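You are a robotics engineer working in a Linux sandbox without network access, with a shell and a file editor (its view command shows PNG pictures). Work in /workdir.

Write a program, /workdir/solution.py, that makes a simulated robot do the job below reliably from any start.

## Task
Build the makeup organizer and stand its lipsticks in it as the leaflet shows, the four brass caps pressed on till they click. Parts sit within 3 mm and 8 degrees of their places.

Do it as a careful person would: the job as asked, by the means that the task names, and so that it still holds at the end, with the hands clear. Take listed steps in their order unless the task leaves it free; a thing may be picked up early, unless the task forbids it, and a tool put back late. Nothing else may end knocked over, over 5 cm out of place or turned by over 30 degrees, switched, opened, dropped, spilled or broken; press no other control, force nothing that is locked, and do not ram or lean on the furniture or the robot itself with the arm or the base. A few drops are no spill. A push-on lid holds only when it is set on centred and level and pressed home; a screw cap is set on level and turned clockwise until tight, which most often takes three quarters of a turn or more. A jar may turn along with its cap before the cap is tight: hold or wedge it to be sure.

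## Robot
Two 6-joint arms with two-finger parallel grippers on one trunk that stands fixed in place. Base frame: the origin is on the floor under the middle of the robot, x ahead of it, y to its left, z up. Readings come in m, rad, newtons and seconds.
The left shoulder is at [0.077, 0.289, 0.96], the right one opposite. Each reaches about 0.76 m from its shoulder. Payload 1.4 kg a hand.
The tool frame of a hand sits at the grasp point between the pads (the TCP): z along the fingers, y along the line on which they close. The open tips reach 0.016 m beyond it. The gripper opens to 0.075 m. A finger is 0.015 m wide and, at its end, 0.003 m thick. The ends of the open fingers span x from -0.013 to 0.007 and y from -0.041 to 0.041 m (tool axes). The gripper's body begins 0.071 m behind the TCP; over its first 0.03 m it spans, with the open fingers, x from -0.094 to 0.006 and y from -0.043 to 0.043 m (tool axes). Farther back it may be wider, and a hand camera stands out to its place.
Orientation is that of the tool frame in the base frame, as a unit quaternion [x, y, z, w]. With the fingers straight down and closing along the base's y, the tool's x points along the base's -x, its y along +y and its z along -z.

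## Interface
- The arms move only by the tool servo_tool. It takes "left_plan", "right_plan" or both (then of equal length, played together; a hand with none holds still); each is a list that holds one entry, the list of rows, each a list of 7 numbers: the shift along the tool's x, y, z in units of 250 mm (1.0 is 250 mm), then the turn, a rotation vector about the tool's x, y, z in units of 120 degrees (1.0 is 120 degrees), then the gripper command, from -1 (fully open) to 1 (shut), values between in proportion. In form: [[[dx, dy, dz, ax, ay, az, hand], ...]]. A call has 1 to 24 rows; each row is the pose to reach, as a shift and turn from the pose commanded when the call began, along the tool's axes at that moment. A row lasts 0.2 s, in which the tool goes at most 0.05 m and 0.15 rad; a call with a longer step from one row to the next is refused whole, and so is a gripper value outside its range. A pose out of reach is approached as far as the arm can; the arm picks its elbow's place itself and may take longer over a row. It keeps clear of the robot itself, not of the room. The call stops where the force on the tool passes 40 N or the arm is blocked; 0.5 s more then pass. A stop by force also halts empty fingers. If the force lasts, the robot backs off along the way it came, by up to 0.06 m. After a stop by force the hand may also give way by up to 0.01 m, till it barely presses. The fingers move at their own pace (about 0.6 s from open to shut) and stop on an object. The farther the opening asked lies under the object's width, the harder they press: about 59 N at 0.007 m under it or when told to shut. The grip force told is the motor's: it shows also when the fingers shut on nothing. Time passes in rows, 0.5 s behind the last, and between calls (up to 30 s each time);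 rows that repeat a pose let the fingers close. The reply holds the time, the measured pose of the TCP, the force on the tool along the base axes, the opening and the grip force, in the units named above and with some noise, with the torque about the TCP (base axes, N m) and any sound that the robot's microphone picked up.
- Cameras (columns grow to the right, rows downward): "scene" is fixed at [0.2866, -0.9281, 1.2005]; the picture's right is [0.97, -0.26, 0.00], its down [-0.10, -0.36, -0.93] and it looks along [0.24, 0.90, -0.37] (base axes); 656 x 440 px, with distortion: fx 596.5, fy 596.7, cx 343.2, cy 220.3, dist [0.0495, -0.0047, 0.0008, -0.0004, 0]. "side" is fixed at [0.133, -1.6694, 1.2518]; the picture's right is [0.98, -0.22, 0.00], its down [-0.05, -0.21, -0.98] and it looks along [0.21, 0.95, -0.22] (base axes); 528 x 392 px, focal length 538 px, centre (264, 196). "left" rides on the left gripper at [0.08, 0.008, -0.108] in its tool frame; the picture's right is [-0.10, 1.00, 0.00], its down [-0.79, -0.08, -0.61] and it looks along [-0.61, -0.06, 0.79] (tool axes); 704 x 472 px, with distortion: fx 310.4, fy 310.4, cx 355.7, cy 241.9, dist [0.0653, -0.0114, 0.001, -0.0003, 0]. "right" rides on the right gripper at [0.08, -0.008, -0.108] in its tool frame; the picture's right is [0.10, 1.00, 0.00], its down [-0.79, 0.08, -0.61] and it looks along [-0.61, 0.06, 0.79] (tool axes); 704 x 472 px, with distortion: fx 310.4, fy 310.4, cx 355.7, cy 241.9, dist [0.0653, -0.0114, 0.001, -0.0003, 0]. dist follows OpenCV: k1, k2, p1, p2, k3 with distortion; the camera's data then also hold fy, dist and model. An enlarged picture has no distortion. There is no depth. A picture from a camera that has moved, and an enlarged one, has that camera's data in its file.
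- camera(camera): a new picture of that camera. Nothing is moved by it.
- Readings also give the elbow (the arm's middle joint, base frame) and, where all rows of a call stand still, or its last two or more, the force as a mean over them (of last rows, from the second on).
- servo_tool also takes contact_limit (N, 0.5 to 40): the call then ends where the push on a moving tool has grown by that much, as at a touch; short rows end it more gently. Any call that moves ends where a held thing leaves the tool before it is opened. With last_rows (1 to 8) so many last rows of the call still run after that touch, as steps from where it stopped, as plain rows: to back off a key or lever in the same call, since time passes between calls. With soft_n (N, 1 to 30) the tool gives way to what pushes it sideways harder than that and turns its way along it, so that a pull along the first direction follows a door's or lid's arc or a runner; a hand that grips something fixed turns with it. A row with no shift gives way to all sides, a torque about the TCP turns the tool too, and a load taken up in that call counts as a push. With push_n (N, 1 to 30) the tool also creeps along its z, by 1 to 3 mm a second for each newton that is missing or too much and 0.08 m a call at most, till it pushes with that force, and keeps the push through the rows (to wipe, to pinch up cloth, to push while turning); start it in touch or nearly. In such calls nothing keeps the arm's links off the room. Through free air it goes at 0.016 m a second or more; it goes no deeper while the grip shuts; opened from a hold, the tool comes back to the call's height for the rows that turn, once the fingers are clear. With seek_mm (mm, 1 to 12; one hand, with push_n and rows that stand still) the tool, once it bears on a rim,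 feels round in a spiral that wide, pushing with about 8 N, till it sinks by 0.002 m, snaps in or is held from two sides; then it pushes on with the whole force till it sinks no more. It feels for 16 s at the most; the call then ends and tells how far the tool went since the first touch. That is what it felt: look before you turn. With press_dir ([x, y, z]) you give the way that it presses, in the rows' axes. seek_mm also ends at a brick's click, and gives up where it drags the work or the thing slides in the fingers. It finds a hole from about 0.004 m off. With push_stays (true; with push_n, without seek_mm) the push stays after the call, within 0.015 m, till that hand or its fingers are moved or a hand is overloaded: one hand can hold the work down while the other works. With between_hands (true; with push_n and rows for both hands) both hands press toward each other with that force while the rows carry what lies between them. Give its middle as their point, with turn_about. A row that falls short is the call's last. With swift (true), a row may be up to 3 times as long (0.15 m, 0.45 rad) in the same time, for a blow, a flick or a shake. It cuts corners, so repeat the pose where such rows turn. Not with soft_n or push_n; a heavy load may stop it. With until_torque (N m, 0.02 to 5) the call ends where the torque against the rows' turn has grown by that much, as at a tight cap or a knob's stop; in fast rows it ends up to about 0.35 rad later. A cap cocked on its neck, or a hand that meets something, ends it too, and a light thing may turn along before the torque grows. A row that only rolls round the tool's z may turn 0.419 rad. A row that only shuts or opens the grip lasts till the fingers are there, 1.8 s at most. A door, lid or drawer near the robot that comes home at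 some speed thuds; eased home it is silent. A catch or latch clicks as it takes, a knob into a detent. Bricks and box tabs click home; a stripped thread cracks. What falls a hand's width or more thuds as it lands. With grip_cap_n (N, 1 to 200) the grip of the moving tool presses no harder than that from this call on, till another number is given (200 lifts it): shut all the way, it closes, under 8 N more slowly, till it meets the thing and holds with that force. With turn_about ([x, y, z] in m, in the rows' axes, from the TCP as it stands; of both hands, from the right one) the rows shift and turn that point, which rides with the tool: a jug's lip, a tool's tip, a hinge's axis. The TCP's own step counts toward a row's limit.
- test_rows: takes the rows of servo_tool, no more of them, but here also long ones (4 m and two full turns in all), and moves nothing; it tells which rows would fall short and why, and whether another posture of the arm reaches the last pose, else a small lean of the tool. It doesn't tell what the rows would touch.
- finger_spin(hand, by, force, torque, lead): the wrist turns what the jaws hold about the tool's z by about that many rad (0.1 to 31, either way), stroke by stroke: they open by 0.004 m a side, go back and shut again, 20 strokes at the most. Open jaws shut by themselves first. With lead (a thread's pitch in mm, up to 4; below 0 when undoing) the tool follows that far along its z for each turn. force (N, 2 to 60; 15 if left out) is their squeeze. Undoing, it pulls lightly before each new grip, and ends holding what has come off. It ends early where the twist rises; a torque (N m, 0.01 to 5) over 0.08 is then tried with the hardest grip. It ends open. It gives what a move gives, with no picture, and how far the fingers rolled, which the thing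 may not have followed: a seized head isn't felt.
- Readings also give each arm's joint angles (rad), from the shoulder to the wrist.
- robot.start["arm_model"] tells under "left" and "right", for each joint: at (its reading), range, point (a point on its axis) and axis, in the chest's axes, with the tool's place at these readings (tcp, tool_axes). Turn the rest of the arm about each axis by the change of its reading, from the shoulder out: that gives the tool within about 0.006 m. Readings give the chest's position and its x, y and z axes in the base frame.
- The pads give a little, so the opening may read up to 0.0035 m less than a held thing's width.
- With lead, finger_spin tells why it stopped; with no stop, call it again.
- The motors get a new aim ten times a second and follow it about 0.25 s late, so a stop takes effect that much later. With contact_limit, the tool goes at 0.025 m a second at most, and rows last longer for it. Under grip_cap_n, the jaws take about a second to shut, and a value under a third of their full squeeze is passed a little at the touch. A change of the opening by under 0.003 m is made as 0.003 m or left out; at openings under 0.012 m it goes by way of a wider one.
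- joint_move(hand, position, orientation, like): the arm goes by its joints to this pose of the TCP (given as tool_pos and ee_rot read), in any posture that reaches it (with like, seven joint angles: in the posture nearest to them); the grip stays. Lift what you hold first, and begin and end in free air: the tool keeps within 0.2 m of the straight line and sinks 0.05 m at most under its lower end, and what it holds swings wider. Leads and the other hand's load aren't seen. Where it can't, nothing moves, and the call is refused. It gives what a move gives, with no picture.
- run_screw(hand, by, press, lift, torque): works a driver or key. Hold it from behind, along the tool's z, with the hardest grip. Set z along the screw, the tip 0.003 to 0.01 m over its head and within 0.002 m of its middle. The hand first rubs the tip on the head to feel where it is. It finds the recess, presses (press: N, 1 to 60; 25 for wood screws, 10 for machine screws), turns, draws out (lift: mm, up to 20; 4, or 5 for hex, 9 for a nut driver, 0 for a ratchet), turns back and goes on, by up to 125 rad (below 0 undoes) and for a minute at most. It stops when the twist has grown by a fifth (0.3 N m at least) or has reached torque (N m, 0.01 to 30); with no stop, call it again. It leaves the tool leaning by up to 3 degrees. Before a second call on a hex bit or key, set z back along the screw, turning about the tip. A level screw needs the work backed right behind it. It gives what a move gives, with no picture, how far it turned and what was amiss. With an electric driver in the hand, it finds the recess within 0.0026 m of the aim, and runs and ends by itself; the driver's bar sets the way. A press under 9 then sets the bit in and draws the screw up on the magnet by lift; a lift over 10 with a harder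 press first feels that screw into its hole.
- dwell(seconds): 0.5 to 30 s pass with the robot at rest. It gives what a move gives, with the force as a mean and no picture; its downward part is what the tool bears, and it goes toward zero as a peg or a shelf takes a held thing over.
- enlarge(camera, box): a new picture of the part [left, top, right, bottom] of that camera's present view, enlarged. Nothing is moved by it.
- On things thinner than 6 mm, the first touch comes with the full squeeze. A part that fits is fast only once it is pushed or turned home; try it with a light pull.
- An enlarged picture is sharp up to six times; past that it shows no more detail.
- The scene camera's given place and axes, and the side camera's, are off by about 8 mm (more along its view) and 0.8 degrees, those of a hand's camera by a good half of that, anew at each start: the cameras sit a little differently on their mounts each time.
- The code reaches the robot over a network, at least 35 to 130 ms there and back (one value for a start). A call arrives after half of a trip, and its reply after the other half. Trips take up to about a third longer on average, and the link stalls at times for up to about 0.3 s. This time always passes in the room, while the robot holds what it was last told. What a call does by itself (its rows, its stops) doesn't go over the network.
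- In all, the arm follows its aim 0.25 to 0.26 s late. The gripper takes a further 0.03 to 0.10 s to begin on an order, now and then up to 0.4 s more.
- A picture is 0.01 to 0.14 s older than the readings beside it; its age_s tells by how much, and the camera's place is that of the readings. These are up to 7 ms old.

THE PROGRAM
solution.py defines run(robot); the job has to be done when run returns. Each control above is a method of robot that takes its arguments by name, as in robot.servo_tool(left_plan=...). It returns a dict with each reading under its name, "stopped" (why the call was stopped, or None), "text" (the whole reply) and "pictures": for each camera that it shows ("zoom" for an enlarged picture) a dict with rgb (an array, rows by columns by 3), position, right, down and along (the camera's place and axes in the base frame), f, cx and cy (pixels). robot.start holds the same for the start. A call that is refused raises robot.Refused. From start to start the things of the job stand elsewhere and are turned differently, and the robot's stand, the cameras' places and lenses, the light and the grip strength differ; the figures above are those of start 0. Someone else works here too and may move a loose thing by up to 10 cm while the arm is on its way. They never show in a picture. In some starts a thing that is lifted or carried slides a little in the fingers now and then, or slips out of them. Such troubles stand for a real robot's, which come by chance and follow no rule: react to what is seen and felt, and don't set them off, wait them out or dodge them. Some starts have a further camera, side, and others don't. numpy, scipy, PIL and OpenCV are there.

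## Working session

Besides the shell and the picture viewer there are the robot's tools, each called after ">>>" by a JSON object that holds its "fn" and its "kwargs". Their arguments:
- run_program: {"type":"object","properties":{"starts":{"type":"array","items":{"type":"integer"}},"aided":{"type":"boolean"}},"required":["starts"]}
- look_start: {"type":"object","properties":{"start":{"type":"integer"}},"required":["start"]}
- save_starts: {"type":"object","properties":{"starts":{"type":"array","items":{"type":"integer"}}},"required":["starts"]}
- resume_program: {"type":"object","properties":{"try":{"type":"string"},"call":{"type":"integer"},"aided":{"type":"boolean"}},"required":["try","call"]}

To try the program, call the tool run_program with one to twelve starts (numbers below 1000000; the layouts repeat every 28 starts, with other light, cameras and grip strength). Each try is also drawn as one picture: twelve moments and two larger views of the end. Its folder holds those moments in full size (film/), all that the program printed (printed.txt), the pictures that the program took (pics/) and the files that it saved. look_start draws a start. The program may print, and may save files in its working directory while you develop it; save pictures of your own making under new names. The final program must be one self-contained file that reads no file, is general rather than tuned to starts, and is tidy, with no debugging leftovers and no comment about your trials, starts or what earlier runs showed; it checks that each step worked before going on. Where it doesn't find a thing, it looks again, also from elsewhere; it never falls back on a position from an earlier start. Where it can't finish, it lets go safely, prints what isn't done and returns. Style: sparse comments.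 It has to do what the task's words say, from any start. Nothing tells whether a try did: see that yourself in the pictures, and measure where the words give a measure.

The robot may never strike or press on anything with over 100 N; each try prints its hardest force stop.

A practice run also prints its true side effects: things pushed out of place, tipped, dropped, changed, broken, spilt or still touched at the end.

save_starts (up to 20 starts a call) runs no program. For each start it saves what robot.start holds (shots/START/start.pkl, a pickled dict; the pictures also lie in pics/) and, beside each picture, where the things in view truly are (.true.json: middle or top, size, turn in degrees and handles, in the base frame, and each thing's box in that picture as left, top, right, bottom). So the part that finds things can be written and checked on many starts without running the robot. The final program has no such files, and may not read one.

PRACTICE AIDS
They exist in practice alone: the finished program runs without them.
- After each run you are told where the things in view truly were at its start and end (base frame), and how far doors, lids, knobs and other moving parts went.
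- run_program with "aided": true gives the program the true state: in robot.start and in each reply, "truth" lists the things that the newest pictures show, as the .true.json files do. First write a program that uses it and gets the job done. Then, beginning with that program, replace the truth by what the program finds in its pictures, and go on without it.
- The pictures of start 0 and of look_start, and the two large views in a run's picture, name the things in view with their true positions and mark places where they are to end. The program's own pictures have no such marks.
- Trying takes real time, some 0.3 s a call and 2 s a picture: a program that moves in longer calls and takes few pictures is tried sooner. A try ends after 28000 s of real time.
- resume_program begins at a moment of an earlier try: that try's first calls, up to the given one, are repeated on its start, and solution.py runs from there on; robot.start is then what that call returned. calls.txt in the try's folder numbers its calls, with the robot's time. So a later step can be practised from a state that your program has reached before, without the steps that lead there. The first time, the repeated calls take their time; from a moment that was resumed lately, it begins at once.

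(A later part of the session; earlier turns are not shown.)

>>> {"fn": "run_program", "kwargs": {"starts": [300,301,302,303,304,305,306,307,308,309,310,311], "aided": false}}

```text
start 300: the program ran to its end; ended at 1734 s after 936 calls; force stops 0; side effects: none; picture: runs/038_start300/film.png
truly, at the start (base frame, m): organizer base middle [0.628, -0.042, 0.78], turned -99.0 degrees; bamboo wall panel middle [0.54, -0.301, 0.773], turned -95.0 degrees; bamboo wall panel middle [0.536, -0.345, 0.773], turned -95.0 degrees; bamboo wall panel middle [0.531, -0.39, 0.773], turned -95.0 degrees; organizer deck middle [0.645, 0.324, 0.755], turned 112.0 degrees; small pink drawer middle [0.417, 0.351, 0.763], turned 104.0 degrees; small pink drawer middle [0.418, 0.155, 0.763], turned -84.0 degrees; long divider middle [0.748, -0.267, 0.762], turned -2.0 degrees; short divider middle [0.528, -0.43, 0.762], turned -95.0 degrees; short divider middle [0.524, -0.47, 0.762], turned -95.0 degrees; framed mirror panel middle [0.788, -0.268, 0.8], turned -92.0 degrees; green brush cup middle [0.419, -0.286, 0.777], turned -98.0 degrees; red lipstick tube middle [0.516, 0.111, 0.778], turned -89.0 degrees; purple lipstick tube middle [0.474, -0.042, 0.778], turned -20.0 degrees; orange lipstick tube middle [0.447, -0.103, 0.778], turned 69.0 degrees; brass rod cap middle [0.513, -0.202, 0.747], turned -175.0 degrees
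truly, at the end (base frame, m): organizer base middle [0.47, -0.011, 0.78], turned -94.0 degrees; bamboo wall panel middle [0.471, -0.01, 0.776], turned -94.0 degrees; bamboo wall panel middle [0.464, -0.111, 0.776], turned -94.0 degrees; bamboo wall panel middle [0.477, 0.089, 0.776], turned -94.0 degrees; organizer deck middle [0.47, -0.011, 0.819], turned -94.0 degrees; small pink drawer middle [0.469, 0.041, 0.777], turned -94.0 degrees; small pink drawer middle [0.462, -0.059, 0.777], turned -94.0 degrees; long divider middle [0.46, 0.032, 0.829], turned -4.0 degrees; short divider middle [0.461, 0.046, 0.829], turned -94.0 degrees; short divider middle [0.459, 0.017, 0.829], turned -94.0 degrees; framed mirror panel middle [0.517, -0.014, 0.867], turned -94.0 degrees; green brush cup middle [0.455, -0.069, 0.849], turned 8.0 degrees; red lipstick tube middle [0.447, 0.061, 0.85], turned -101.0 degrees; purple lipstick tube middle [0.445, 0.033, 0.85], turned -11.0 degrees; orange lipstick tube middle [0.444, 0.004, 0.85], turned 104.0 degrees; brass rod cap middle [0.429, 0.114, 0.819], turned 165.0 degrees
Trouble: the red lipstick is not where it was
Trouble: the drawer is not shut
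Trouble: the fingers missed the long divider
Trouble: the long divider has moved
The organizer is built.
Not done: the mirror's rack is not back in its place.

start 301: the program ran to its end; ended at 1377 s after 790 calls; force stops 0; side effects: none; picture: runs/038_start301/film.png
truly, at the start (base frame, m): organizer base middle [0.557, -0.108, 0.78], turned 95.0 degrees; bamboo wall panel middle [0.472, -0.296, 0.773], turned -97.0 degrees; bamboo wall panel middle [0.466, -0.341, 0.773], turned -97.0 degrees; bamboo wall panel middle [0.461, -0.385, 0.773], turned -97.0 degrees; organizer deck middle [0.573, 0.218, 0.755], turned -90.0 degrees; small pink drawer middle [0.402, 0.272, 0.763], turned -89.0 degrees; small pink drawer middle [0.381, 0.133, 0.763], turned -103.0 degrees; long divider middle [0.681, -0.318, 0.762], turned 12.0 degrees; short divider middle [0.456, -0.425, 0.762], turned -97.0 degrees; short divider middle [0.451, -0.465, 0.762], turned -97.0 degrees; framed mirror panel middle [0.72, -0.31, 0.8], turned -78.0 degrees; green brush cup middle [0.671, -0.536, 0.777], turned 133.0 degrees; red lipstick tube middle [0.407, -0.092, 0.778], turned -163.0 degrees; purple lipstick tube middle [0.333, -0.449, 0.778], turned 160.0 degrees; orange lipstick tube middle [0.423, -0.224, 0.778], turned -175.0 degrees; brass rod cap middle [0.314, -0.549, 0.747], turned 8.0 degrees
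truly, at the end (base frame, m): organizer base middle [0.438, -0.05, 0.78], turned 6.0 degrees; bamboo wall panel middle [0.538, -0.039, 0.776], turned 6.0 degrees; bamboo wall panel middle [0.338, -0.059, 0.776], turned 6.0 degrees; bamboo wall panel middle [0.438, -0.049, 0.776], turned 6.0 degrees; organizer deck middle [0.438, -0.049, 0.819], turned 6.0 degrees; small pink drawer middle [0.487, -0.05, 0.777], turned 6.0 degrees; small pink drawer middle [0.389, -0.06, 0.777], turned 6.0 degrees; long divider middle [0.397, -0.067, 0.829], turned 96.0 degrees; short divider middle [0.411, -0.065, 0.829], turned 6.0 degrees; short divider middle [0.382, -0.068, 0.829], turned 6.0 degrees; framed mirror panel middle [0.434, -0.003, 0.867], turned 6.0 degrees; green brush cup middle [0.497, -0.054, 0.849], turned 147.0 degrees; red lipstick tube middle [0.37, -0.084, 0.85], turned -125.0 degrees; purple lipstick tube middle [0.399, -0.082, 0.85], turned -44.0 degrees; orange lipstick tube middle [0.428, -0.077, 0.85], turned 135.0 degrees; brass rod cap middle [0.311, -0.012, 0.819], turned -179.0 degrees
Trouble: the short divider has moved
The organizer is built.

start 302: the program ran to its end; ended at 1661 s after 885 calls; force stops 0; side effects: none; picture: runs/038_start302/film.png
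truly, at the start (base frame, m): organizer base middle [0.609, 0.03, 0.78], turned -87.0 degrees; bamboo wall panel middle [0.525, -0.16, 0.773], turned -90.0 degrees; bamboo wall panel middle [0.525, -0.205, 0.773], turned -90.0 degrees; bamboo wall panel middle [0.525, -0.25, 0.773], turned -90.0 degrees; organizer deck middle [0.729, 0.395, 0.755], turned -124.0 degrees; small pink drawer middle [0.497, 0.461, 0.763], turned 47.0 degrees; small pink drawer middle [0.395, 0.287, 0.763], turned -129.0 degrees; long divider middle [0.663, -0.224, 0.762], turned 20.0 degrees; short divider middle [0.525, -0.29, 0.762], turned -90.0 degrees; short divider middle [0.525, -0.33, 0.762], turned -90.0 degrees; framed mirror panel middle [0.701, -0.21, 0.8], turned -70.0 degrees; green brush cup middle [0.441, -0.365, 0.777], turned -119.0 degrees; red lipstick tube middle [0.487, 0.119, 0.778], turned 68.0 degrees; purple lipstick tube middle [0.371, -0.088, 0.778], turned -45.0 degrees; orange lipstick tube middle [0.637, 0.202, 0.778], turned 2.0 degrees; brass rod cap middle [0.477, 0.043, 0.747], turned 79.0 degrees
truly, at the end (base frame, m): organizer base middle [0.485, 0.03, 0.78], turned -84.0 degrees; bamboo wall panel middle [0.474, 0.13, 0.776], turned -84.0 degrees; bamboo wall panel middle [0.485, 0.03, 0.776], turned -84.0 degrees; bamboo wall panel middle [0.496, -0.07, 0.776], turned -84.0 degrees; organizer deck middle [0.486, 0.029, 0.819], turned -84.0 degrees; small pink drawer middle [0.486, -0.021, 0.777], turned -84.0 degrees; small pink drawer middle [0.475, 0.079, 0.777], turned -84.0 degrees; long divider middle [0.467, 0.069, 0.829], turned 6.0 degrees; short divider middle [0.469, 0.055, 0.829], turned -83.0 degrees; short divider middle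 [0.466, 0.084, 0.829], turned -83.0 degrees; framed mirror panel middle [0.532, 0.034, 0.867], turned -83.0 degrees; green brush cup middle [0.48, -0.029, 0.849], turned -153.0 degrees; red lipstick tube middle [0.452, 0.096, 0.85], turned -13.0 degrees; purple lipstick tube middle [0.453, 0.066, 0.85], turned -155.0 degrees; orange lipstick tube middle [0.456, 0.039, 0.85], turned -36.0 degrees; brass rod cap middle [0.521, 0.157, 0.819], turned 60.0 degrees
Trouble: the drawer has moved
Trouble: the drawer has moved
The organizer is built.

start 303: the program ran to its end; ended at 1485 s after 798 calls; force stops 0; side effects: none; picture: runs/038_start303/film.png
truly, at the start (base frame, m): organizer base middle [0.598, 0.099, 0.78], turned 2.0 degrees; bamboo wall panel middle [0.491, -0.127, 0.773], turned -69.0 degrees; bamboo wall panel middle [0.508, -0.169, 0.773], turned -69.0 degrees; bamboo wall panel middle [0.524, -0.211, 0.773], turned -69.0 degrees; organizer deck middle [0.614, 0.339, 0.755], turned -90.0 degrees; small pink drawer middle [0.459, 0.455, 0.763], turned -159.0 degrees; small pink drawer middle [0.465, 0.263, 0.763], turned -176.0 degrees; long divider middle [0.663, -0.174, 0.762], turned 22.0 degrees; short divider middle [0.539, -0.248, 0.762], turned -69.0 degrees; short divider middle [0.553, -0.285, 0.762], turned -69.0 degrees; framed mirror panel middle [0.7, -0.159, 0.8], turned -68.0 degrees; green brush cup middle [0.459, -0.418, 0.777], turned 171.0 degrees; red lipstick tube middle [0.776, 0.324, 0.778], turned -143.0 degrees; purple lipstick tube middle [0.372, 0.084, 0.778], turned -164.0 degrees; orange lipstick tube middle [0.395, -0.084, 0.778], turned 163.0 degrees; brass rod cap middle [0.378,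 0.024, 0.747], turned 171.0 degrees
truly, at the end (base frame, m): organizer base middle [0.46, 0.082, 0.78], turned -67.0 degrees; bamboo wall panel middle [0.5, -0.01, 0.776], turned -67.0 degrees; bamboo wall panel middle [0.46, 0.082, 0.776], turned -67.0 degrees; bamboo wall panel middle [0.421, 0.174, 0.776], turned -67.0 degrees; organizer deck middle [0.461, 0.083, 0.819], turned -67.0 degrees; small pink drawer middle [0.436, 0.126, 0.777], turned -67.0 degrees; small pink drawer middle [0.475, 0.034, 0.777], turned -67.0 degrees; long divider middle [0.431, 0.116, 0.829], turned -157.0 degrees; short divider middle [0.425, 0.13, 0.829], turned -67.0 degrees; short divider middle [0.437, 0.103, 0.829], turned -67.0 degrees; framed mirror panel middle [0.503, 0.1, 0.867], turned -67.0 degrees; green brush cup middle [0.472, 0.025, 0.849], turned -61.0 degrees; red lipstick tube middle [0.407, 0.138, 0.85], turned 137.0 degrees; purple lipstick tube middle [0.419, 0.111, 0.85], turned -41.0 degrees; orange lipstick tube middle [0.428, 0.083, 0.85], turned 111.0 degrees; brass rod cap middle [0.462, -0.049, 0.819], turned 138.0 degrees
The organizer is built.

start 304: the program ran to its end; ended at 4236 s after 1713 calls; force stops 0; side effects: none; picture: runs/038_start304/film.png
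truly, at the start (base frame, m): organizer base middle [0.601, 0.016, 0.78], turned -175.0 degrees; bamboo wall panel middle [0.533, -0.203, 0.773], turned -86.0 degrees; bamboo wall panel middle [0.537, -0.248, 0.773], turned -86.0 degrees; bamboo wall panel middle [0.54, -0.293, 0.773], turned -86.0 degrees; organizer deck middle [0.626, 0.354, 0.755], turned -86.0 degrees; small pink drawer middle [0.468, 0.459, 0.763], turned 15.0 degrees; small pink drawer middle [0.437, 0.295, 0.763], turned -93.0 degrees; long divider middle [0.71, -0.194, 0.762], turned -11.0 degrees; short divider middle [0.543, -0.332, 0.762], turned -86.0 degrees; short divider middle [0.546, -0.372, 0.762], turned -86.0 degrees; framed mirror panel middle [0.749, -0.202, 0.8], turned -101.0 degrees; green brush cup middle [0.619, -0.125, 0.777], turned -70.0 degrees; red lipstick tube middle [0.39, -0.053, 0.778], turned -168.0 degrees; purple lipstick tube middle [0.377, -0.292, 0.778], turned 72.0 degrees; orange lipstick tube middle [0.423, 0.142, 0.778], turned -42.0 degrees; brass rod cap middle [0.48, 0.156, 0.747], turned -18.0 degrees
truly, at the end (base frame, m): organizer base middle [0.463, -0.003, 0.78], turned -87.0 degrees; bamboo wall panel middle [0.457, 0.097, 0.776], turned -87.0 degrees; bamboo wall panel middle [0.462, -0.003, 0.776], turned -87.0 degrees; bamboo wall panel middle [0.468, -0.103, 0.776], turned -87.0 degrees; organizer deck middle [0.463, -0.004, 0.819], turned -87.0 degrees; small pink drawer middle [0.454, 0.046, 0.777], turned -87.0 degrees; small pink drawer middle [0.459, -0.053, 0.777], turned -87.0 degrees; long divider middle [0.71, -0.194, 0.762], turned -11.0 degrees; short divider middle [0.446, 0.051, 0.829], turned -87.0 degrees; short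 divider middle [0.448, 0.024, 0.829], turned -87.0 degrees; framed mirror panel middle [0.749, -0.202, 0.8], turned -101.0 degrees; green brush cup middle [0.455, -0.062, 0.849], turned -15.0 degrees; red lipstick tube middle [0.433, 0.064, 0.85], turned -131.0 degrees; purple lipstick tube middle [0.434, 0.038, 0.85], turned 151.0 degrees; orange lipstick tube middle [0.433, 0.009, 0.85], turned -84.0 degrees; brass rod cap middle [0.406, 0.116, 0.819], turned -90.0 degrees
Trouble: the fingers missed the long divider
Trouble: the fingers missed the long divider
Trouble: the long divider is not where it was
Trouble: the fingers missed the long divider
Trouble: the long divider is not where it was
Trouble: the fingers missed the long divider
Trouble: the long divider is not where it was
Trouble: the long divider is not where it was
Trouble: no way to move the long divider
Trouble: no way to move the long divider
Trouble: no way to move the long divider
Trouble: no way to move the long divider
Trouble: no way to move the long divider
Trouble: no way to move the long divider
Trouble: no way to move the long divider
Trouble: no way to move the long divider
Trouble: no way to move the long divider
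Trouble: no way to move the long divider
Trouble: no way to move the long divider
Trouble: no way to move the long divider
Trouble: no way to move the long divider
Trouble: no way to move the long divider
Trouble: no way to move the long divider
Trouble: no way to move the long divider
Trouble: the mirror is not where it was
Trouble: the fingers missed the mirror
Trouble: the mirror is not where it was
Trouble: the fingers missed the mirror
Trouble: the mirror is not where it was
Trouble: the fingers missed the mirror
Trouble: the mirror is not where it was
Trouble: the fingers missed the mirror
Trouble: the mirror is not where it was
Trouble: the fingers missed the mirror
Trouble: the mirror is not where it was
Trouble: the fingers missed the mirror
Trouble: the mirror is not where it was
Trouble: no way to move the mirror
Trouble: no way to move the mirror
Trouble: no way to move the mirror
Trouble: no way to move the mirror
Not done: drawer, drawer, long divider, mirror

start 305: the program ran to its end; ended at 1534 s after 870 calls; force stops 0; side effects: none; picture: runs/038_start305/film.png
truly, at the start (base frame, m): organizer base middle [0.575, 0.028, 0.78], turned -87.0 degrees; bamboo wall panel middle [0.525, -0.16, 0.773], turned -90.0 degrees; bamboo wall panel middle [0.525, -0.205, 0.773], turned -90.0 degrees; bamboo wall panel middle [0.525, -0.25, 0.773], turned -90.0 degrees; organizer deck middle [0.742, 0.429, 0.755], turned 155.0 degrees; small pink drawer middle [0.484, 0.499, 0.763], turned -167.0 degrees; small pink drawer middle [0.422, 0.3, 0.763], turned -72.0 degrees; long divider middle [0.686, -0.125, 0.762], turned -2.0 degrees; short divider middle [0.525, -0.29, 0.762], turned -90.0 degrees; short divider middle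 [0.525, -0.33, 0.762], turned -90.0 degrees; framed mirror panel middle [0.726, -0.126, 0.8], turned -92.0 degrees; green brush cup middle [0.651, -0.448, 0.777], turned -152.0 degrees; red lipstick tube middle [0.429, -0.064, 0.778], turned -16.0 degrees; purple lipstick tube middle [0.382, -0.27, 0.778], turned 41.0 degrees; orange lipstick tube middle [0.444, 0.098, 0.778], turned 95.0 degrees; brass rod cap middle [0.396, 0.214, 0.747], turned 21.0 degrees
truly, at the end (base frame, m): organizer base middle [0.461, 0.027, 0.78], turned -76.0 degrees; bamboo wall panel middle [0.436, 0.124, 0.776], turned -76.0 degrees; bamboo wall panel middle [0.461, 0.027, 0.776], turned -75.0 degrees; bamboo wall panel middle [0.486, -0.071, 0.776], turned -76.0 degrees; organizer deck middle [0.462, 0.027, 0.819], turned -76.0 degrees; small pink drawer middle [0.444, 0.075, 0.777], turned -76.0 degrees; small pink drawer middle [0.469, -0.024, 0.777], turned -76.0 degrees; long divider middle [0.438, 0.064, 0.829], turned 14.0 degrees; short divider middle [0.434, 0.078, 0.829], turned -76.0 degrees; short divider middle [0.441, 0.05, 0.829], turned -76.0 degrees; framed mirror panel middle [0.506, 0.037, 0.867], turned -76.0 degrees; green brush cup middle [0.465, -0.033, 0.849], turned -66.0 degrees; red lipstick tube middle [0.418, 0.087, 0.85], turned -152.0 degrees; purple lipstick tube middle [0.425, 0.06, 0.85], turned -4.0 degrees; orange lipstick tube middle [0.43, 0.033, 0.85], turned 81.0 degrees; brass rod cap middle [0.479, 0.157, 0.819], turned 67.0 degrees
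Trouble: the fingers missed the cap
Trouble: the drawer is not shut
The organizer is built.

start 306: the program ran to its end; ended at 1518 s after 891 calls; force stops 0; side effects: none; picture: runs/038_start306/film.png
truly, at the start (base frame, m): organizer base middle [0.541, 0.021, 0.78], turned -93.0 degrees; bamboo wall panel middle [0.486, -0.159, 0.773], turned -84.0 degrees; bamboo wall panel middle [0.49, -0.204, 0.773], turned -84.0 degrees; bamboo wall panel middle [0.495, -0.248, 0.773], turned -84.0 degrees; organizer deck middle [0.57, 0.355, 0.755], turned -90.0 degrees; small pink drawer middle [0.367, 0.345, 0.763], turned 164.0 degrees; small pink drawer middle [0.379, 0.088, 0.763], turned 28.0 degrees; long divider middle [0.619, -0.256, 0.762], turned -12.0 degrees; short divider middle [0.499, -0.288, 0.762], turned -84.0 degrees; short divider middle [0.504, -0.328, 0.762], turned -84.0 degrees; framed mirror panel middle [0.658, -0.265, 0.8], turned -102.0 degrees; green brush cup middle [0.439, -0.435, 0.777], turned 174.0 degrees; red lipstick tube middle [0.428, 0.243, 0.778], turned -18.0 degrees; purple lipstick tube middle [0.443, 0.2, 0.778], turned -95.0 degrees; orange lipstick tube middle [0.456, 0.315, 0.778], turned 178.0 degrees; brass rod cap middle [0.338, -0.372, 0.747], turned -124.0 degrees
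truly, at the end (base frame, m): organizer base middle [0.468, 0.014, 0.78], turned -77.0 degrees; bamboo wall panel middle [0.445, 0.112, 0.776], turned -77.0 degrees; bamboo wall panel middle [0.467, 0.014, 0.776], turned -77.0 degrees; bamboo wall panel middle [0.491, -0.083, 0.776], turned -77.0 degrees; organizer deck middle [0.467, 0.014, 0.819], turned -77.0 degrees; small pink drawer middle [0.452, 0.061, 0.777], turned -77.0 degrees; small pink drawer middle [0.474, -0.036, 0.777], turned -77.0 degrees; long divider middle [0.444, 0.052, 0.829], turned 13.0 degrees; short divider middle [0.44, 0.067, 0.829], turned -77.0 degrees; short divider middle [0.447, 0.039, 0.829], turned -78.0 degrees; framed mirror panel middle [0.512, 0.025, 0.867], turned -77.0 degrees; green brush cup middle [0.469, -0.044, 0.849], turned -60.0 degrees; red lipstick tube middle [0.423, 0.076, 0.85], turned 14.0 degrees; purple lipstick tube middle [0.43, 0.048, 0.85], turned -38.0 degrees; orange lipstick tube middle [0.437, 0.021, 0.85], turned 53.0 degrees; brass rod cap middle [0.392, 0.122, 0.819], turned 41.0 degrees
Trouble: the cap is not where it was
Trouble: the cap is not where it was
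Trouble: the mirror has moved
The organizer is built.

start 307: the program ran to its end; ended at 1485 s after 828 calls; force stops 0; side effects: none; picture: runs/038_start307/film.png
truly, at the start (base frame, m): organizer base middle [0.541, -0.086, 0.78], turned -80.0 degrees; bamboo wall panel middle [0.479, -0.287, 0.773], turned -99.0 degrees; bamboo wall panel middle [0.471, -0.332, 0.773], turned -99.0 degrees; bamboo wall panel middle [0.464, -0.376, 0.773], turned -99.0 degrees; organizer deck middle [0.65, 0.316, 0.755], turned -98.0 degrees; small pink drawer middle [0.471, 0.363, 0.763], turned -44.0 degrees; small pink drawer middle [0.381, 0.197, 0.763], turned -69.0 degrees; long divider middle [0.591, -0.332, 0.762], turned -29.0 degrees; short divider middle [0.458, -0.416, 0.762], turned -99.0 degrees; short divider middle [0.451, -0.455, 0.762], turned -99.0 degrees; framed mirror panel middle [0.626, -0.352, 0.8], turned -119.0 degrees; green brush cup middle [0.337, -0.409, 0.777], turned 90.0 degrees; red lipstick tube middle [0.38, 0.05, 0.778], turned -99.0 degrees; purple lipstick tube middle [0.383, -0.015, 0.778], turned 138.0 degrees; orange lipstick tube middle [0.384, -0.118, 0.778], turned -82.0 degrees; brass rod cap middle [0.371, -0.283, 0.747], turned 109.0 degrees
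truly, at the end (base frame, m): organizer base middle [0.457, -0.096, 0.78], turned -102.0 degrees; bamboo wall panel middle [0.478, 0.002, 0.776], turned -102.0 degrees; bamboo wall panel middle [0.457, -0.096, 0.776], turned -102.0 degrees; bamboo wall panel middle [0.436, -0.194, 0.776], turned -102.0 degrees; organizer deck middle [0.456, -0.095, 0.819], turned -102.0 degrees; small pink drawer middle [0.462, -0.046, 0.777], turned -102.0 degrees; small pink drawer middle [0.441, -0.145, 0.777], turned -102.0 degrees; long divider middle [0.452, -0.051, 0.829], turned -12.0 degrees; short divider middle [0.455, -0.037, 0.829], turned -102.0 degrees; short divider middle [0.448, -0.065, 0.829], turned -102.0 degrees; framed mirror panel middle [0.501, -0.106, 0.867], turned -102.0 degrees; green brush cup middle [0.432, -0.149, 0.849], turned 5.0 degrees; red lipstick tube middle [0.442, -0.02, 0.85], turned -77.0 degrees; purple lipstick tube middle [0.437, -0.048, 0.85], turned 103.0 degrees; orange lipstick tube middle [0.432, -0.075, 0.85], turned 151.0 degrees; brass rod cap middle [0.434, 0.034, 0.819], turned -124.0 degrees
Trouble: the left arm was stopped: stopped in row 8 (left hand): the held thing left the tool; the commanded pose is now the measured one
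Trouble: the deck is not where it was
Trouble: the drawer is not shut
The organizer is built.

start 308: the program ran to its end; ended at 1760 s after 747 calls; force stops 0; side effects: none; picture: runs/038_start308/film.png
truly, at the start (base frame, m): organizer base middle [0.602, -0.023, 0.78], turned -78.0 degrees; bamboo wall panel middle [0.464, -0.219, 0.773], turned -83.0 degrees; bamboo wall panel middle [0.469, -0.264, 0.773], turned -83.0 degrees; bamboo wall panel middle [0.475, -0.309, 0.773], turned -83.0 degrees; organizer deck middle [0.642, 0.331, 0.755], turned -94.0 degrees; small pink drawer middle [0.47, 0.469, 0.763], turned -10.0 degrees; small pink drawer middle [0.457, 0.236, 0.763], turned 124.0 degrees; long divider middle [0.641, -0.252, 0.762], turned -3.0 degrees; short divider middle [0.48, -0.348, 0.762], turned -83.0 degrees; short divider middle [0.485, -0.388, 0.762], turned -83.0 degrees; framed mirror panel middle [0.681, -0.254, 0.8], turned -93.0 degrees; green brush cup middle [0.612, -0.446, 0.777], turned 54.0 degrees; red lipstick tube middle [0.451, 0.023, 0.778], turned -92.0 degrees; purple lipstick tube middle [0.43, 0.079, 0.778], turned 45.0 degrees; orange lipstick tube middle [0.459, -0.099, 0.778], turned -102.0 degrees; brass rod cap middle [0.411, -0.007, 0.747], turned -62.0 degrees
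truly, at the end (base frame, m): organizer base middle [0.592, -0.004, 0.78], turned -87.0 degrees; bamboo wall panel middle [0.464, -0.219, 0.773], turned -83.0 degrees; bamboo wall panel middle [0.469, -0.264, 0.773], turned -83.0 degrees; bamboo wall panel middle [0.424, 0.09, 0.744], turned 77.0 degrees; organizer deck middle [0.642, 0.331, 0.755], turned -94.0 degrees; small pink drawer middle [0.47, 0.469, 0.763], turned -10.0 degrees; small pink drawer middle [0.457, 0.236, 0.763], turned 124.0 degrees; long divider middle [0.641, -0.252, 0.762], turned -3.0 degrees; short divider middle [0.48, -0.348, 0.762], turned -83.0 degrees; short divider middle [0.485, -0.388, 0.762], turned -83.0 degrees; framed mirror panel middle [0.681, -0.254, 0.8], turned -93.0 degrees; green brush cup middle [0.612, -0.446, 0.777], turned 54.0 degrees; red lipstick tube middle [0.401, 0.605, 0.778], turned -47.0 degrees; purple lipstick tube middle [0.381, 0.311, 0.778], turned 10.0 degrees; orange lipstick tube middle [0.424, -0.538, 0.778], turned -163.0 degrees; brass rod cap middle [0.379, 0.386, 0.747], turned -82.0 degrees
Trouble: the red lipstick has moved
Trouble: the fingers missed the wall
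Trouble: the fingers missed the wall
Trouble: the fingers missed the wall
Trouble: the fingers missed the wall
Trouble: the fingers missed the wall
Trouble: the fingers missed the wall
Trouble: the fingers missed the wall
Trouble: the fingers missed the wall
Trouble: the fingers missed the wall
Trouble: the fingers missed the wall
Trouble: the fingers missed the wall
Trouble: the fingers missed the wall
Trouble: the fingers missed the wall
Trouble: the fingers missed the wall
Trouble: the fingers missed the wall
Trouble: the fingers missed the wall
Trouble: the fingers missed the wall
Trouble: the fingers missed the wall
Trouble: the fingers missed the wall
Trouble: the fingers missed the wall
Trouble: the fingers missed the wall
Trouble: the fingers missed the wall
Not done: wall, wall, wall, deck, cap, cap, cap, cap, drawer, drawer, long divider, short divider, short divider, cup, mirror, red lipstick, purple lipstick, orange lipstick

start 309: the program ran to its end; ended at 1303 s after 736 calls; force stops 0; side effects: none; picture: runs/038_start309/film.png
truly, at the start (base frame, m): organizer base middle [0.552, 0.17, 0.78], turned 4.0 degrees; bamboo wall panel middle [0.491, -0.121, 0.773], turned -88.0 degrees; bamboo wall panel middle [0.492, -0.166, 0.773], turned -88.0 degrees; bamboo wall panel middle [0.494, -0.211, 0.773], turned -88.0 degrees; organizer deck middle [0.612, 0.42, 0.755], turned -89.0 degrees; small pink drawer middle [0.44, 0.547, 0.763], turned 116.0 degrees; small pink drawer middle [0.42, 0.353, 0.763], turned -112.0 degrees; long divider middle [0.595, -0.128, 0.762], turned 1.0 degrees; short divider middle [0.495, -0.251, 0.762], turned -88.0 degrees; short divider middle [0.497, -0.291, 0.762], turned -88.0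 degrees; framed mirror panel middle [0.635, -0.128, 0.8], turned -89.0 degrees; green brush cup middle [0.401, -0.368, 0.777], turned -6.0 degrees; red lipstick tube middle [0.333, 0.185, 0.778], turned 152.0 degrees; purple lipstick tube middle [0.761, -0.158, 0.778], turned 45.0 degrees; orange lipstick tube middle [0.47, -0.003, 0.778], turned 120.0 degrees; brass rod cap middle [0.547, 0.002, 0.747], turned 107.0 degrees
truly, at the end (base frame, m): organizer base middle [0.477, 0.062, 0.78], turned -89.0 degrees; bamboo wall panel middle [0.476, 0.162, 0.776], turned -89.0 degrees; bamboo wall panel middle [0.477, 0.062, 0.776], turned -89.0 degrees; bamboo wall panel middle [0.479, -0.038, 0.776], turned -89.0 degrees; organizer deck middle [0.478, 0.063, 0.819], turned -89.0 degrees; small pink drawer middle [0.473, 0.011, 0.777], turned -89.0 degrees; small pink drawer middle [0.471, 0.112, 0.777], turned -89.0 degrees; long divider middle [0.463, 0.105, 0.829], turned 1.0 degrees; short divider middle [0.463, 0.091, 0.829], turned -89.0 degrees; short divider middle [0.463, 0.12, 0.829], turned -89.0 degrees; framed mirror panel middle [0.523, 0.064, 0.867], turned -89.0 degrees; green brush cup middle [0.467, 0.005, 0.849], turned -46.0 degrees; red lipstick tube middle [0.449, 0.134, 0.85], turned -7.0 degrees; purple lipstick tube middle [0.449, 0.104, 0.85], turned 61.0 degrees; orange lipstick tube middle [0.45, 0.075, 0.85], turned 60.0 degrees; brass rod cap middle [0.425, 0.183, 0.819], turned -39.0 degrees
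Trouble: the deck is not where it was
Trouble: the deck has moved
Trouble: the right arm was stopped: stopped in row 7 (right hand): the held thing left the tool; the commanded pose is now the measured one
The organizer is built.

start 310: the program ran to its end; ended at 1729 s after 924 calls; force stops 0; side effects: none; picture: runs/038_start310/film.png
truly, at the start (base frame, m): organizer base middle [0.536, 0.067, 0.78], turned 177.0 degrees; bamboo wall panel middle [0.521, -0.049, 0.773], turned -91.0 degrees; bamboo wall panel middle [0.521, -0.094, 0.773], turned -91.0 degrees; bamboo wall panel middle [0.52, -0.139, 0.773], turned -91.0 degrees; organizer deck middle [0.642, 0.336, 0.755], turned -87.0 degrees; small pink drawer middle [0.531, 0.586, 0.763], turned 87.0 degrees; small pink drawer middle [0.43, 0.408, 0.763], turned -57.0 degrees; long divider middle [0.64, -0.156, 0.762], turned -27.0 degrees; short divider middle [0.52, -0.179, 0.762], turned -91.0 degrees; short divider middle [0.519, -0.219, 0.762], turned -91.0 degrees; framed mirror panel middle [0.676, -0.174, 0.8], turned -117.0 degrees; green brush cup middle [0.508, -0.351, 0.777], turned 83.0 degrees; red lipstick tube middle [0.526, 0.302, 0.778], turned 31.0 degrees; purple lipstick tube middle [0.373, -0.099, 0.778], turned -54.0 degrees; orange lipstick tube middle [0.43, -0.053, 0.778], turned 18.0 degrees; brass rod cap middle [0.529, 0.186, 0.747], turned -133.0 degrees
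truly, at the end (base frame, m): organizer base middle [0.481, 0.06, 0.78], turned 170.0 degrees; bamboo wall panel middle [0.481, 0.06, 0.776], turned -10.0 degrees; bamboo wall panel middle [0.382, 0.078, 0.776], turned -10.0 degrees; bamboo wall panel middle [0.579, 0.042, 0.776], turned -10.0 degrees; organizer deck middle [0.481, 0.061, 0.819], turned 170.0 degrees; small pink drawer middle [0.532, 0.056, 0.777], turned 170.0 degrees; small pink drawer middle [0.433, 0.074, 0.777], turned 170.0 degrees; long divider middle [0.524, 0.068, 0.829], turned -100.0 degrees; short divider middle [0.51, 0.07, 0.829], turned -10.0 degrees; short divider middle [0.539, 0.065, 0.829], turned -10.0 degrees; framed mirror panel middle [0.681, -0.194, 0.8], turned -105.0 degrees; green brush cup middle [0.426, 0.083, 0.849], turned 73.0 degrees; red lipstick tube middle [0.554, 0.077, 0.85], turned 52.0 degrees; purple lipstick tube middle [0.527, 0.08, 0.85], turned -18.0 degrees; orange lipstick tube middle [0.499, 0.085, 0.85], turned 49.0 degrees; brass rod cap middle [0.352, 0.032, 0.819], turned 122.0 degrees
Trouble: the cap is not where it was
Trouble: the right arm was stopped: stopped in row 7 (right hand): the held thing left the tool; the commanded pose is now the measured one
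Trouble: no way to move the mirror
Trouble: no way to move the mirror
Trouble: no way to move the mirror
Trouble: no way to move the mirror
Trouble: no way to move the mirror
Trouble: no way to move the mirror
Trouble: no way to move the mirror
Trouble: no way to move the mirror
Trouble: no way to move the mirror
Trouble: no way to move the mirror
Trouble: no way to move the mirror
Trouble: no way to move the mirror
Trouble: no way to move the mirror
Trouble: no way to move the mirror
Trouble: no way to move the mirror
Trouble: no way to move the mirror
Trouble: no way to move the mirror
Trouble: no way to move the mirror
Trouble: no way to move the mirror
Not done: mirror

start 311: the program ran to its end; ended at 5487 s after 3757 calls; force stops 0; side effects: mo stick purple is still touched; picture: runs/038_start311/film.png
truly, at the start (base frame, m): organizer base middle [0.613, 0.073, 0.78], turned 91.0 degrees; bamboo wall panel middle [0.537, -0.136, 0.773], turned -93.0 degrees; bamboo wall panel middle [0.535, -0.181, 0.773], turned -93.0 degrees; bamboo wall panel middle [0.532, -0.226, 0.773], turned -93.0 degrees; organizer deck middle [0.655, 0.446, 0.755], turned -111.0 degrees; small pink drawer middle [0.414, 0.497, 0.763], turned 114.0 degrees; small pink drawer middle [0.426, 0.343, 0.763], turned -72.0 degrees; long divider middle [0.647, -0.203, 0.762], turned -6.0 degrees; short divider middle [0.53, -0.266, 0.762], turned -93.0 degrees; short divider middle [0.527, -0.306, 0.762], turned -93.0 degrees; framed mirror panel middle [0.686, -0.207, 0.8], turned -96.0 degrees; green brush cup middle [0.553, -0.417, 0.777], turned -126.0 degrees; red lipstick tube middle [0.416, 0.011, 0.778], turned -129.0 degrees; purple lipstick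 tube middle [0.5, -0.077, 0.778], turned 142.0 degrees; orange lipstick tube middle [0.376, 0.068, 0.778], turned 128.0 degrees; brass rod cap middle [0.429, 0.202, 0.747], turned 149.0 degrees
truly, at the end (base frame, m): organizer base middle [0.479, 0.046, 0.78], turned -16.0 degrees; bamboo wall panel middle [0.382, 0.073, 0.776], turned 164.0 degrees; bamboo wall panel middle [0.575, 0.018, 0.776], turned 164.0 degrees; bamboo wall panel middle [0.479, 0.046, 0.776], turned 164.0 degrees; organizer deck middle [0.48, 0.046, 0.819], turned -16.0 degrees; small pink drawer middle [0.521, 0.015, 0.777], turned -17.0 degrees; small pink drawer middle [0.428, 0.055, 0.777], turned -16.0 degrees; long divider middle [0.432, 0.03, 0.825], turned 74.0 degrees; short divider middle [0.45, 0.041, 0.841], turned 166.0 degrees; short divider middle [0.421, 0.049, 0.841], turned 164.0 degrees; framed mirror panel middle [0.492, 0.091, 0.867], turned -15.0 degrees; green brush cup middle [0.533, 0.019, 0.849], turned -150.0 degrees; red lipstick tube middle [0.402, -0.197, 0.778], turned 126.0 degrees; purple lipstick tube middle [0.419, 0.004, 0.858], turned 142.0 degrees; orange lipstick tube middle [0.404, -0.325, 0.778], turned -7.0 degrees; brass rod cap middle [0.61, 0.061, 0.819], turned 149.0 degrees
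 the short divider
Trouble: no way to move the short divider
Trouble: no way to move the short divider
Trouble: no way to move the short divider
Trouble: no way to move the short divider
Trouble: no way to move the short divider
Trouble: no way to move the short divider
Trouble: no way to move the short divider
Trouble: no way to move the short divider
Trouble: no way to move the short divider
Trouble: no way to move the short divider
Trouble: no way to move the short divider
Trouble: no way to move the short divider
Trouble: no way to move the short divider
Trouble: no way to move the short divider
Trouble: no way to move the short divider
Trouble: no way to move the short divider
Trouble: no way to move the short divider
Trouble: no way to move the short divider
Trouble: no way to move the short divider
Trouble: no way to move the short divider
Trouble: the purple lipstick has moved
Trouble: the purple lipstick did not go in
Trouble: the right arm was stopped: out of reach
Trouble: out of the right arm's reach
Trouble: out of the right arm's reach
Trouble: out of the right arm's reach
Trouble: the right arm was stopped: out of reach
Trouble: the right arm was stopped: out of reach
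Trouble: the right arm was stopped: out of reach
Trouble: the right arm was stopped: out of reach
Trouble: the right arm was stopped: out of reach
Trouble: the right arm was stopped: out of reach
Trouble: the right arm was stopped: out of reach
Trouble: the right arm was stopped: out of reach
Trouble: the right arm was stopped: out of reach
Trouble: the right arm was stopped: out of reach
Trouble: the right arm was stopped: out of reach
Trouble: the right arm was stopped: out of reach
Trouble: the right arm was stopped: out of reach
Trouble: the right arm was stopped: out of reach
Trouble: the right arm was stopped: out of reach
Trouble: the right arm was stopped: out of reach
Trouble: the right arm was stopped: out of reach
Trouble: the right arm was stopped: out of reach
Trouble: the right arm was stopped: out of reach
Trouble: the right arm was stopped: out of reach
Trouble: the right arm was stopped: out of reach
Trouble: the right arm was stopped: out of reach
Trouble: the right arm was stopped: out of reach
Trouble: the right arm was stopped: out of reach
Trouble: the right arm was stopped: out of reach
Not done: drawer, drawer, long divider, short divider, short divider, red lipstick, purple lipstick, orange lipstick
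Not done: the mirror's rack is not back in its place.
```

```bash
cd /workdir; for s in 304 308 310 311; do echo $s; uniq -c runs/038_start$s/printed.txt | head -24 | cut -c1-120; ls runs/038_start$s/pics | wc -l; done; ls runs/038_start308/ runs/038_start308/pics | head -20; sed -n 100,104p runs/038_start308/calls.txt | cut -c1-200
```

```text
304
      2 Trouble: the fingers missed the long divider
      1 Trouble: the long divider is not where it was
      1 Trouble: the fingers missed the long divider
      1 Trouble: the long divider is not where it was
      1 Trouble: the fingers missed the long divider
      2 Trouble: the long divider is not where it was
     16 Trouble: no way to move the long divider
      1 Trouble: the mirror is not where it was
      1 Trouble: the fingers missed the mirror
      1 Trouble: the mirror is not where it was
      1 Trouble: the fingers missed the mirror
      1 Trouble: the mirror is not where it was
      1 Trouble: the fingers missed the mirror
      1 Trouble: the mirror is not where it was
      1 Trouble: the fingers missed the mirror
      1 Trouble: the mirror is not where it was
      1 Trouble: the fingers missed the mirror
      1 Trouble: the mirror is not where it was
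      1 Trouble: the fingers missed the mirror
      1 Trouble: the mirror is not where it was
      4 Trouble: no way to move the mirror
      1 Not done: drawer, drawer, long divider, mirror
1022
308
      1 Trouble: the red lipstick has moved
     22 Trouble: the fingers missed the wall
      1 Not done: wall, wall, wall, deck, cap, cap, cap, cap, drawer, drawer, long divider, short divider, short divider
436
310
      1 Trouble: the cap is not where it was
      1 Trouble: the right arm was stopped: stopped in row 7 (right hand): the held thing left the tool; the commanded p
     19 Trouble: no way to move the mirror
      1 Not done: mirror
526
311
      1 Trouble: the base is not where it was
      6 Trouble: the long divider has moved
      5 Trouble: the short divider did not go in
      2 Trouble: the purple lipstick did not go in
      1 Trouble: no way to move the short divider
      1 Trouble: the left arm was stopped: stopped in row 16 (left hand): the held thing left the tool; the commanded po
      5 Trouble: the short divider did not go in
      1 Trouble: the short divider is not where it was
      2 Trouble: no way to move the short divider
      1 Trouble: the right arm was stopped: stopped in row 6 (right hand): the held thing left the tool; the commanded p
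     25 Trouble: no way to move the short divider
      1 Trouble: the purple lipstick has moved
      1 Trouble: the purple lipstick did not go in
      1 Trouble: the right arm was stopped: out of reach
      3 Trouble: out of the right arm's reach
     25 Trouble: the right arm was stopped: out of reach
      1 Not done: drawer, drawer, long divider, short divider, short divider, red lipstick, purple lipstick, orange lips
      1 Not done: the mirror's rack is not back in its place.
1216
runs/038_start308/:
calls.txt
film
film.png
pics
printed.txt
solution.py

runs/038_start308/pics:
000_left.json
000_left.png
000_right.json
000_right.png
000_scene.json
000_scene.png
000_side.json
000_side.png
006_left.json
006_left.png
009_left.json
100 207.4 s servo_tool
101 208.6 s servo_tool
102 209.8 s servo_tool
103 210.8 s servo_tool
104 211.8 s servo_tool
```

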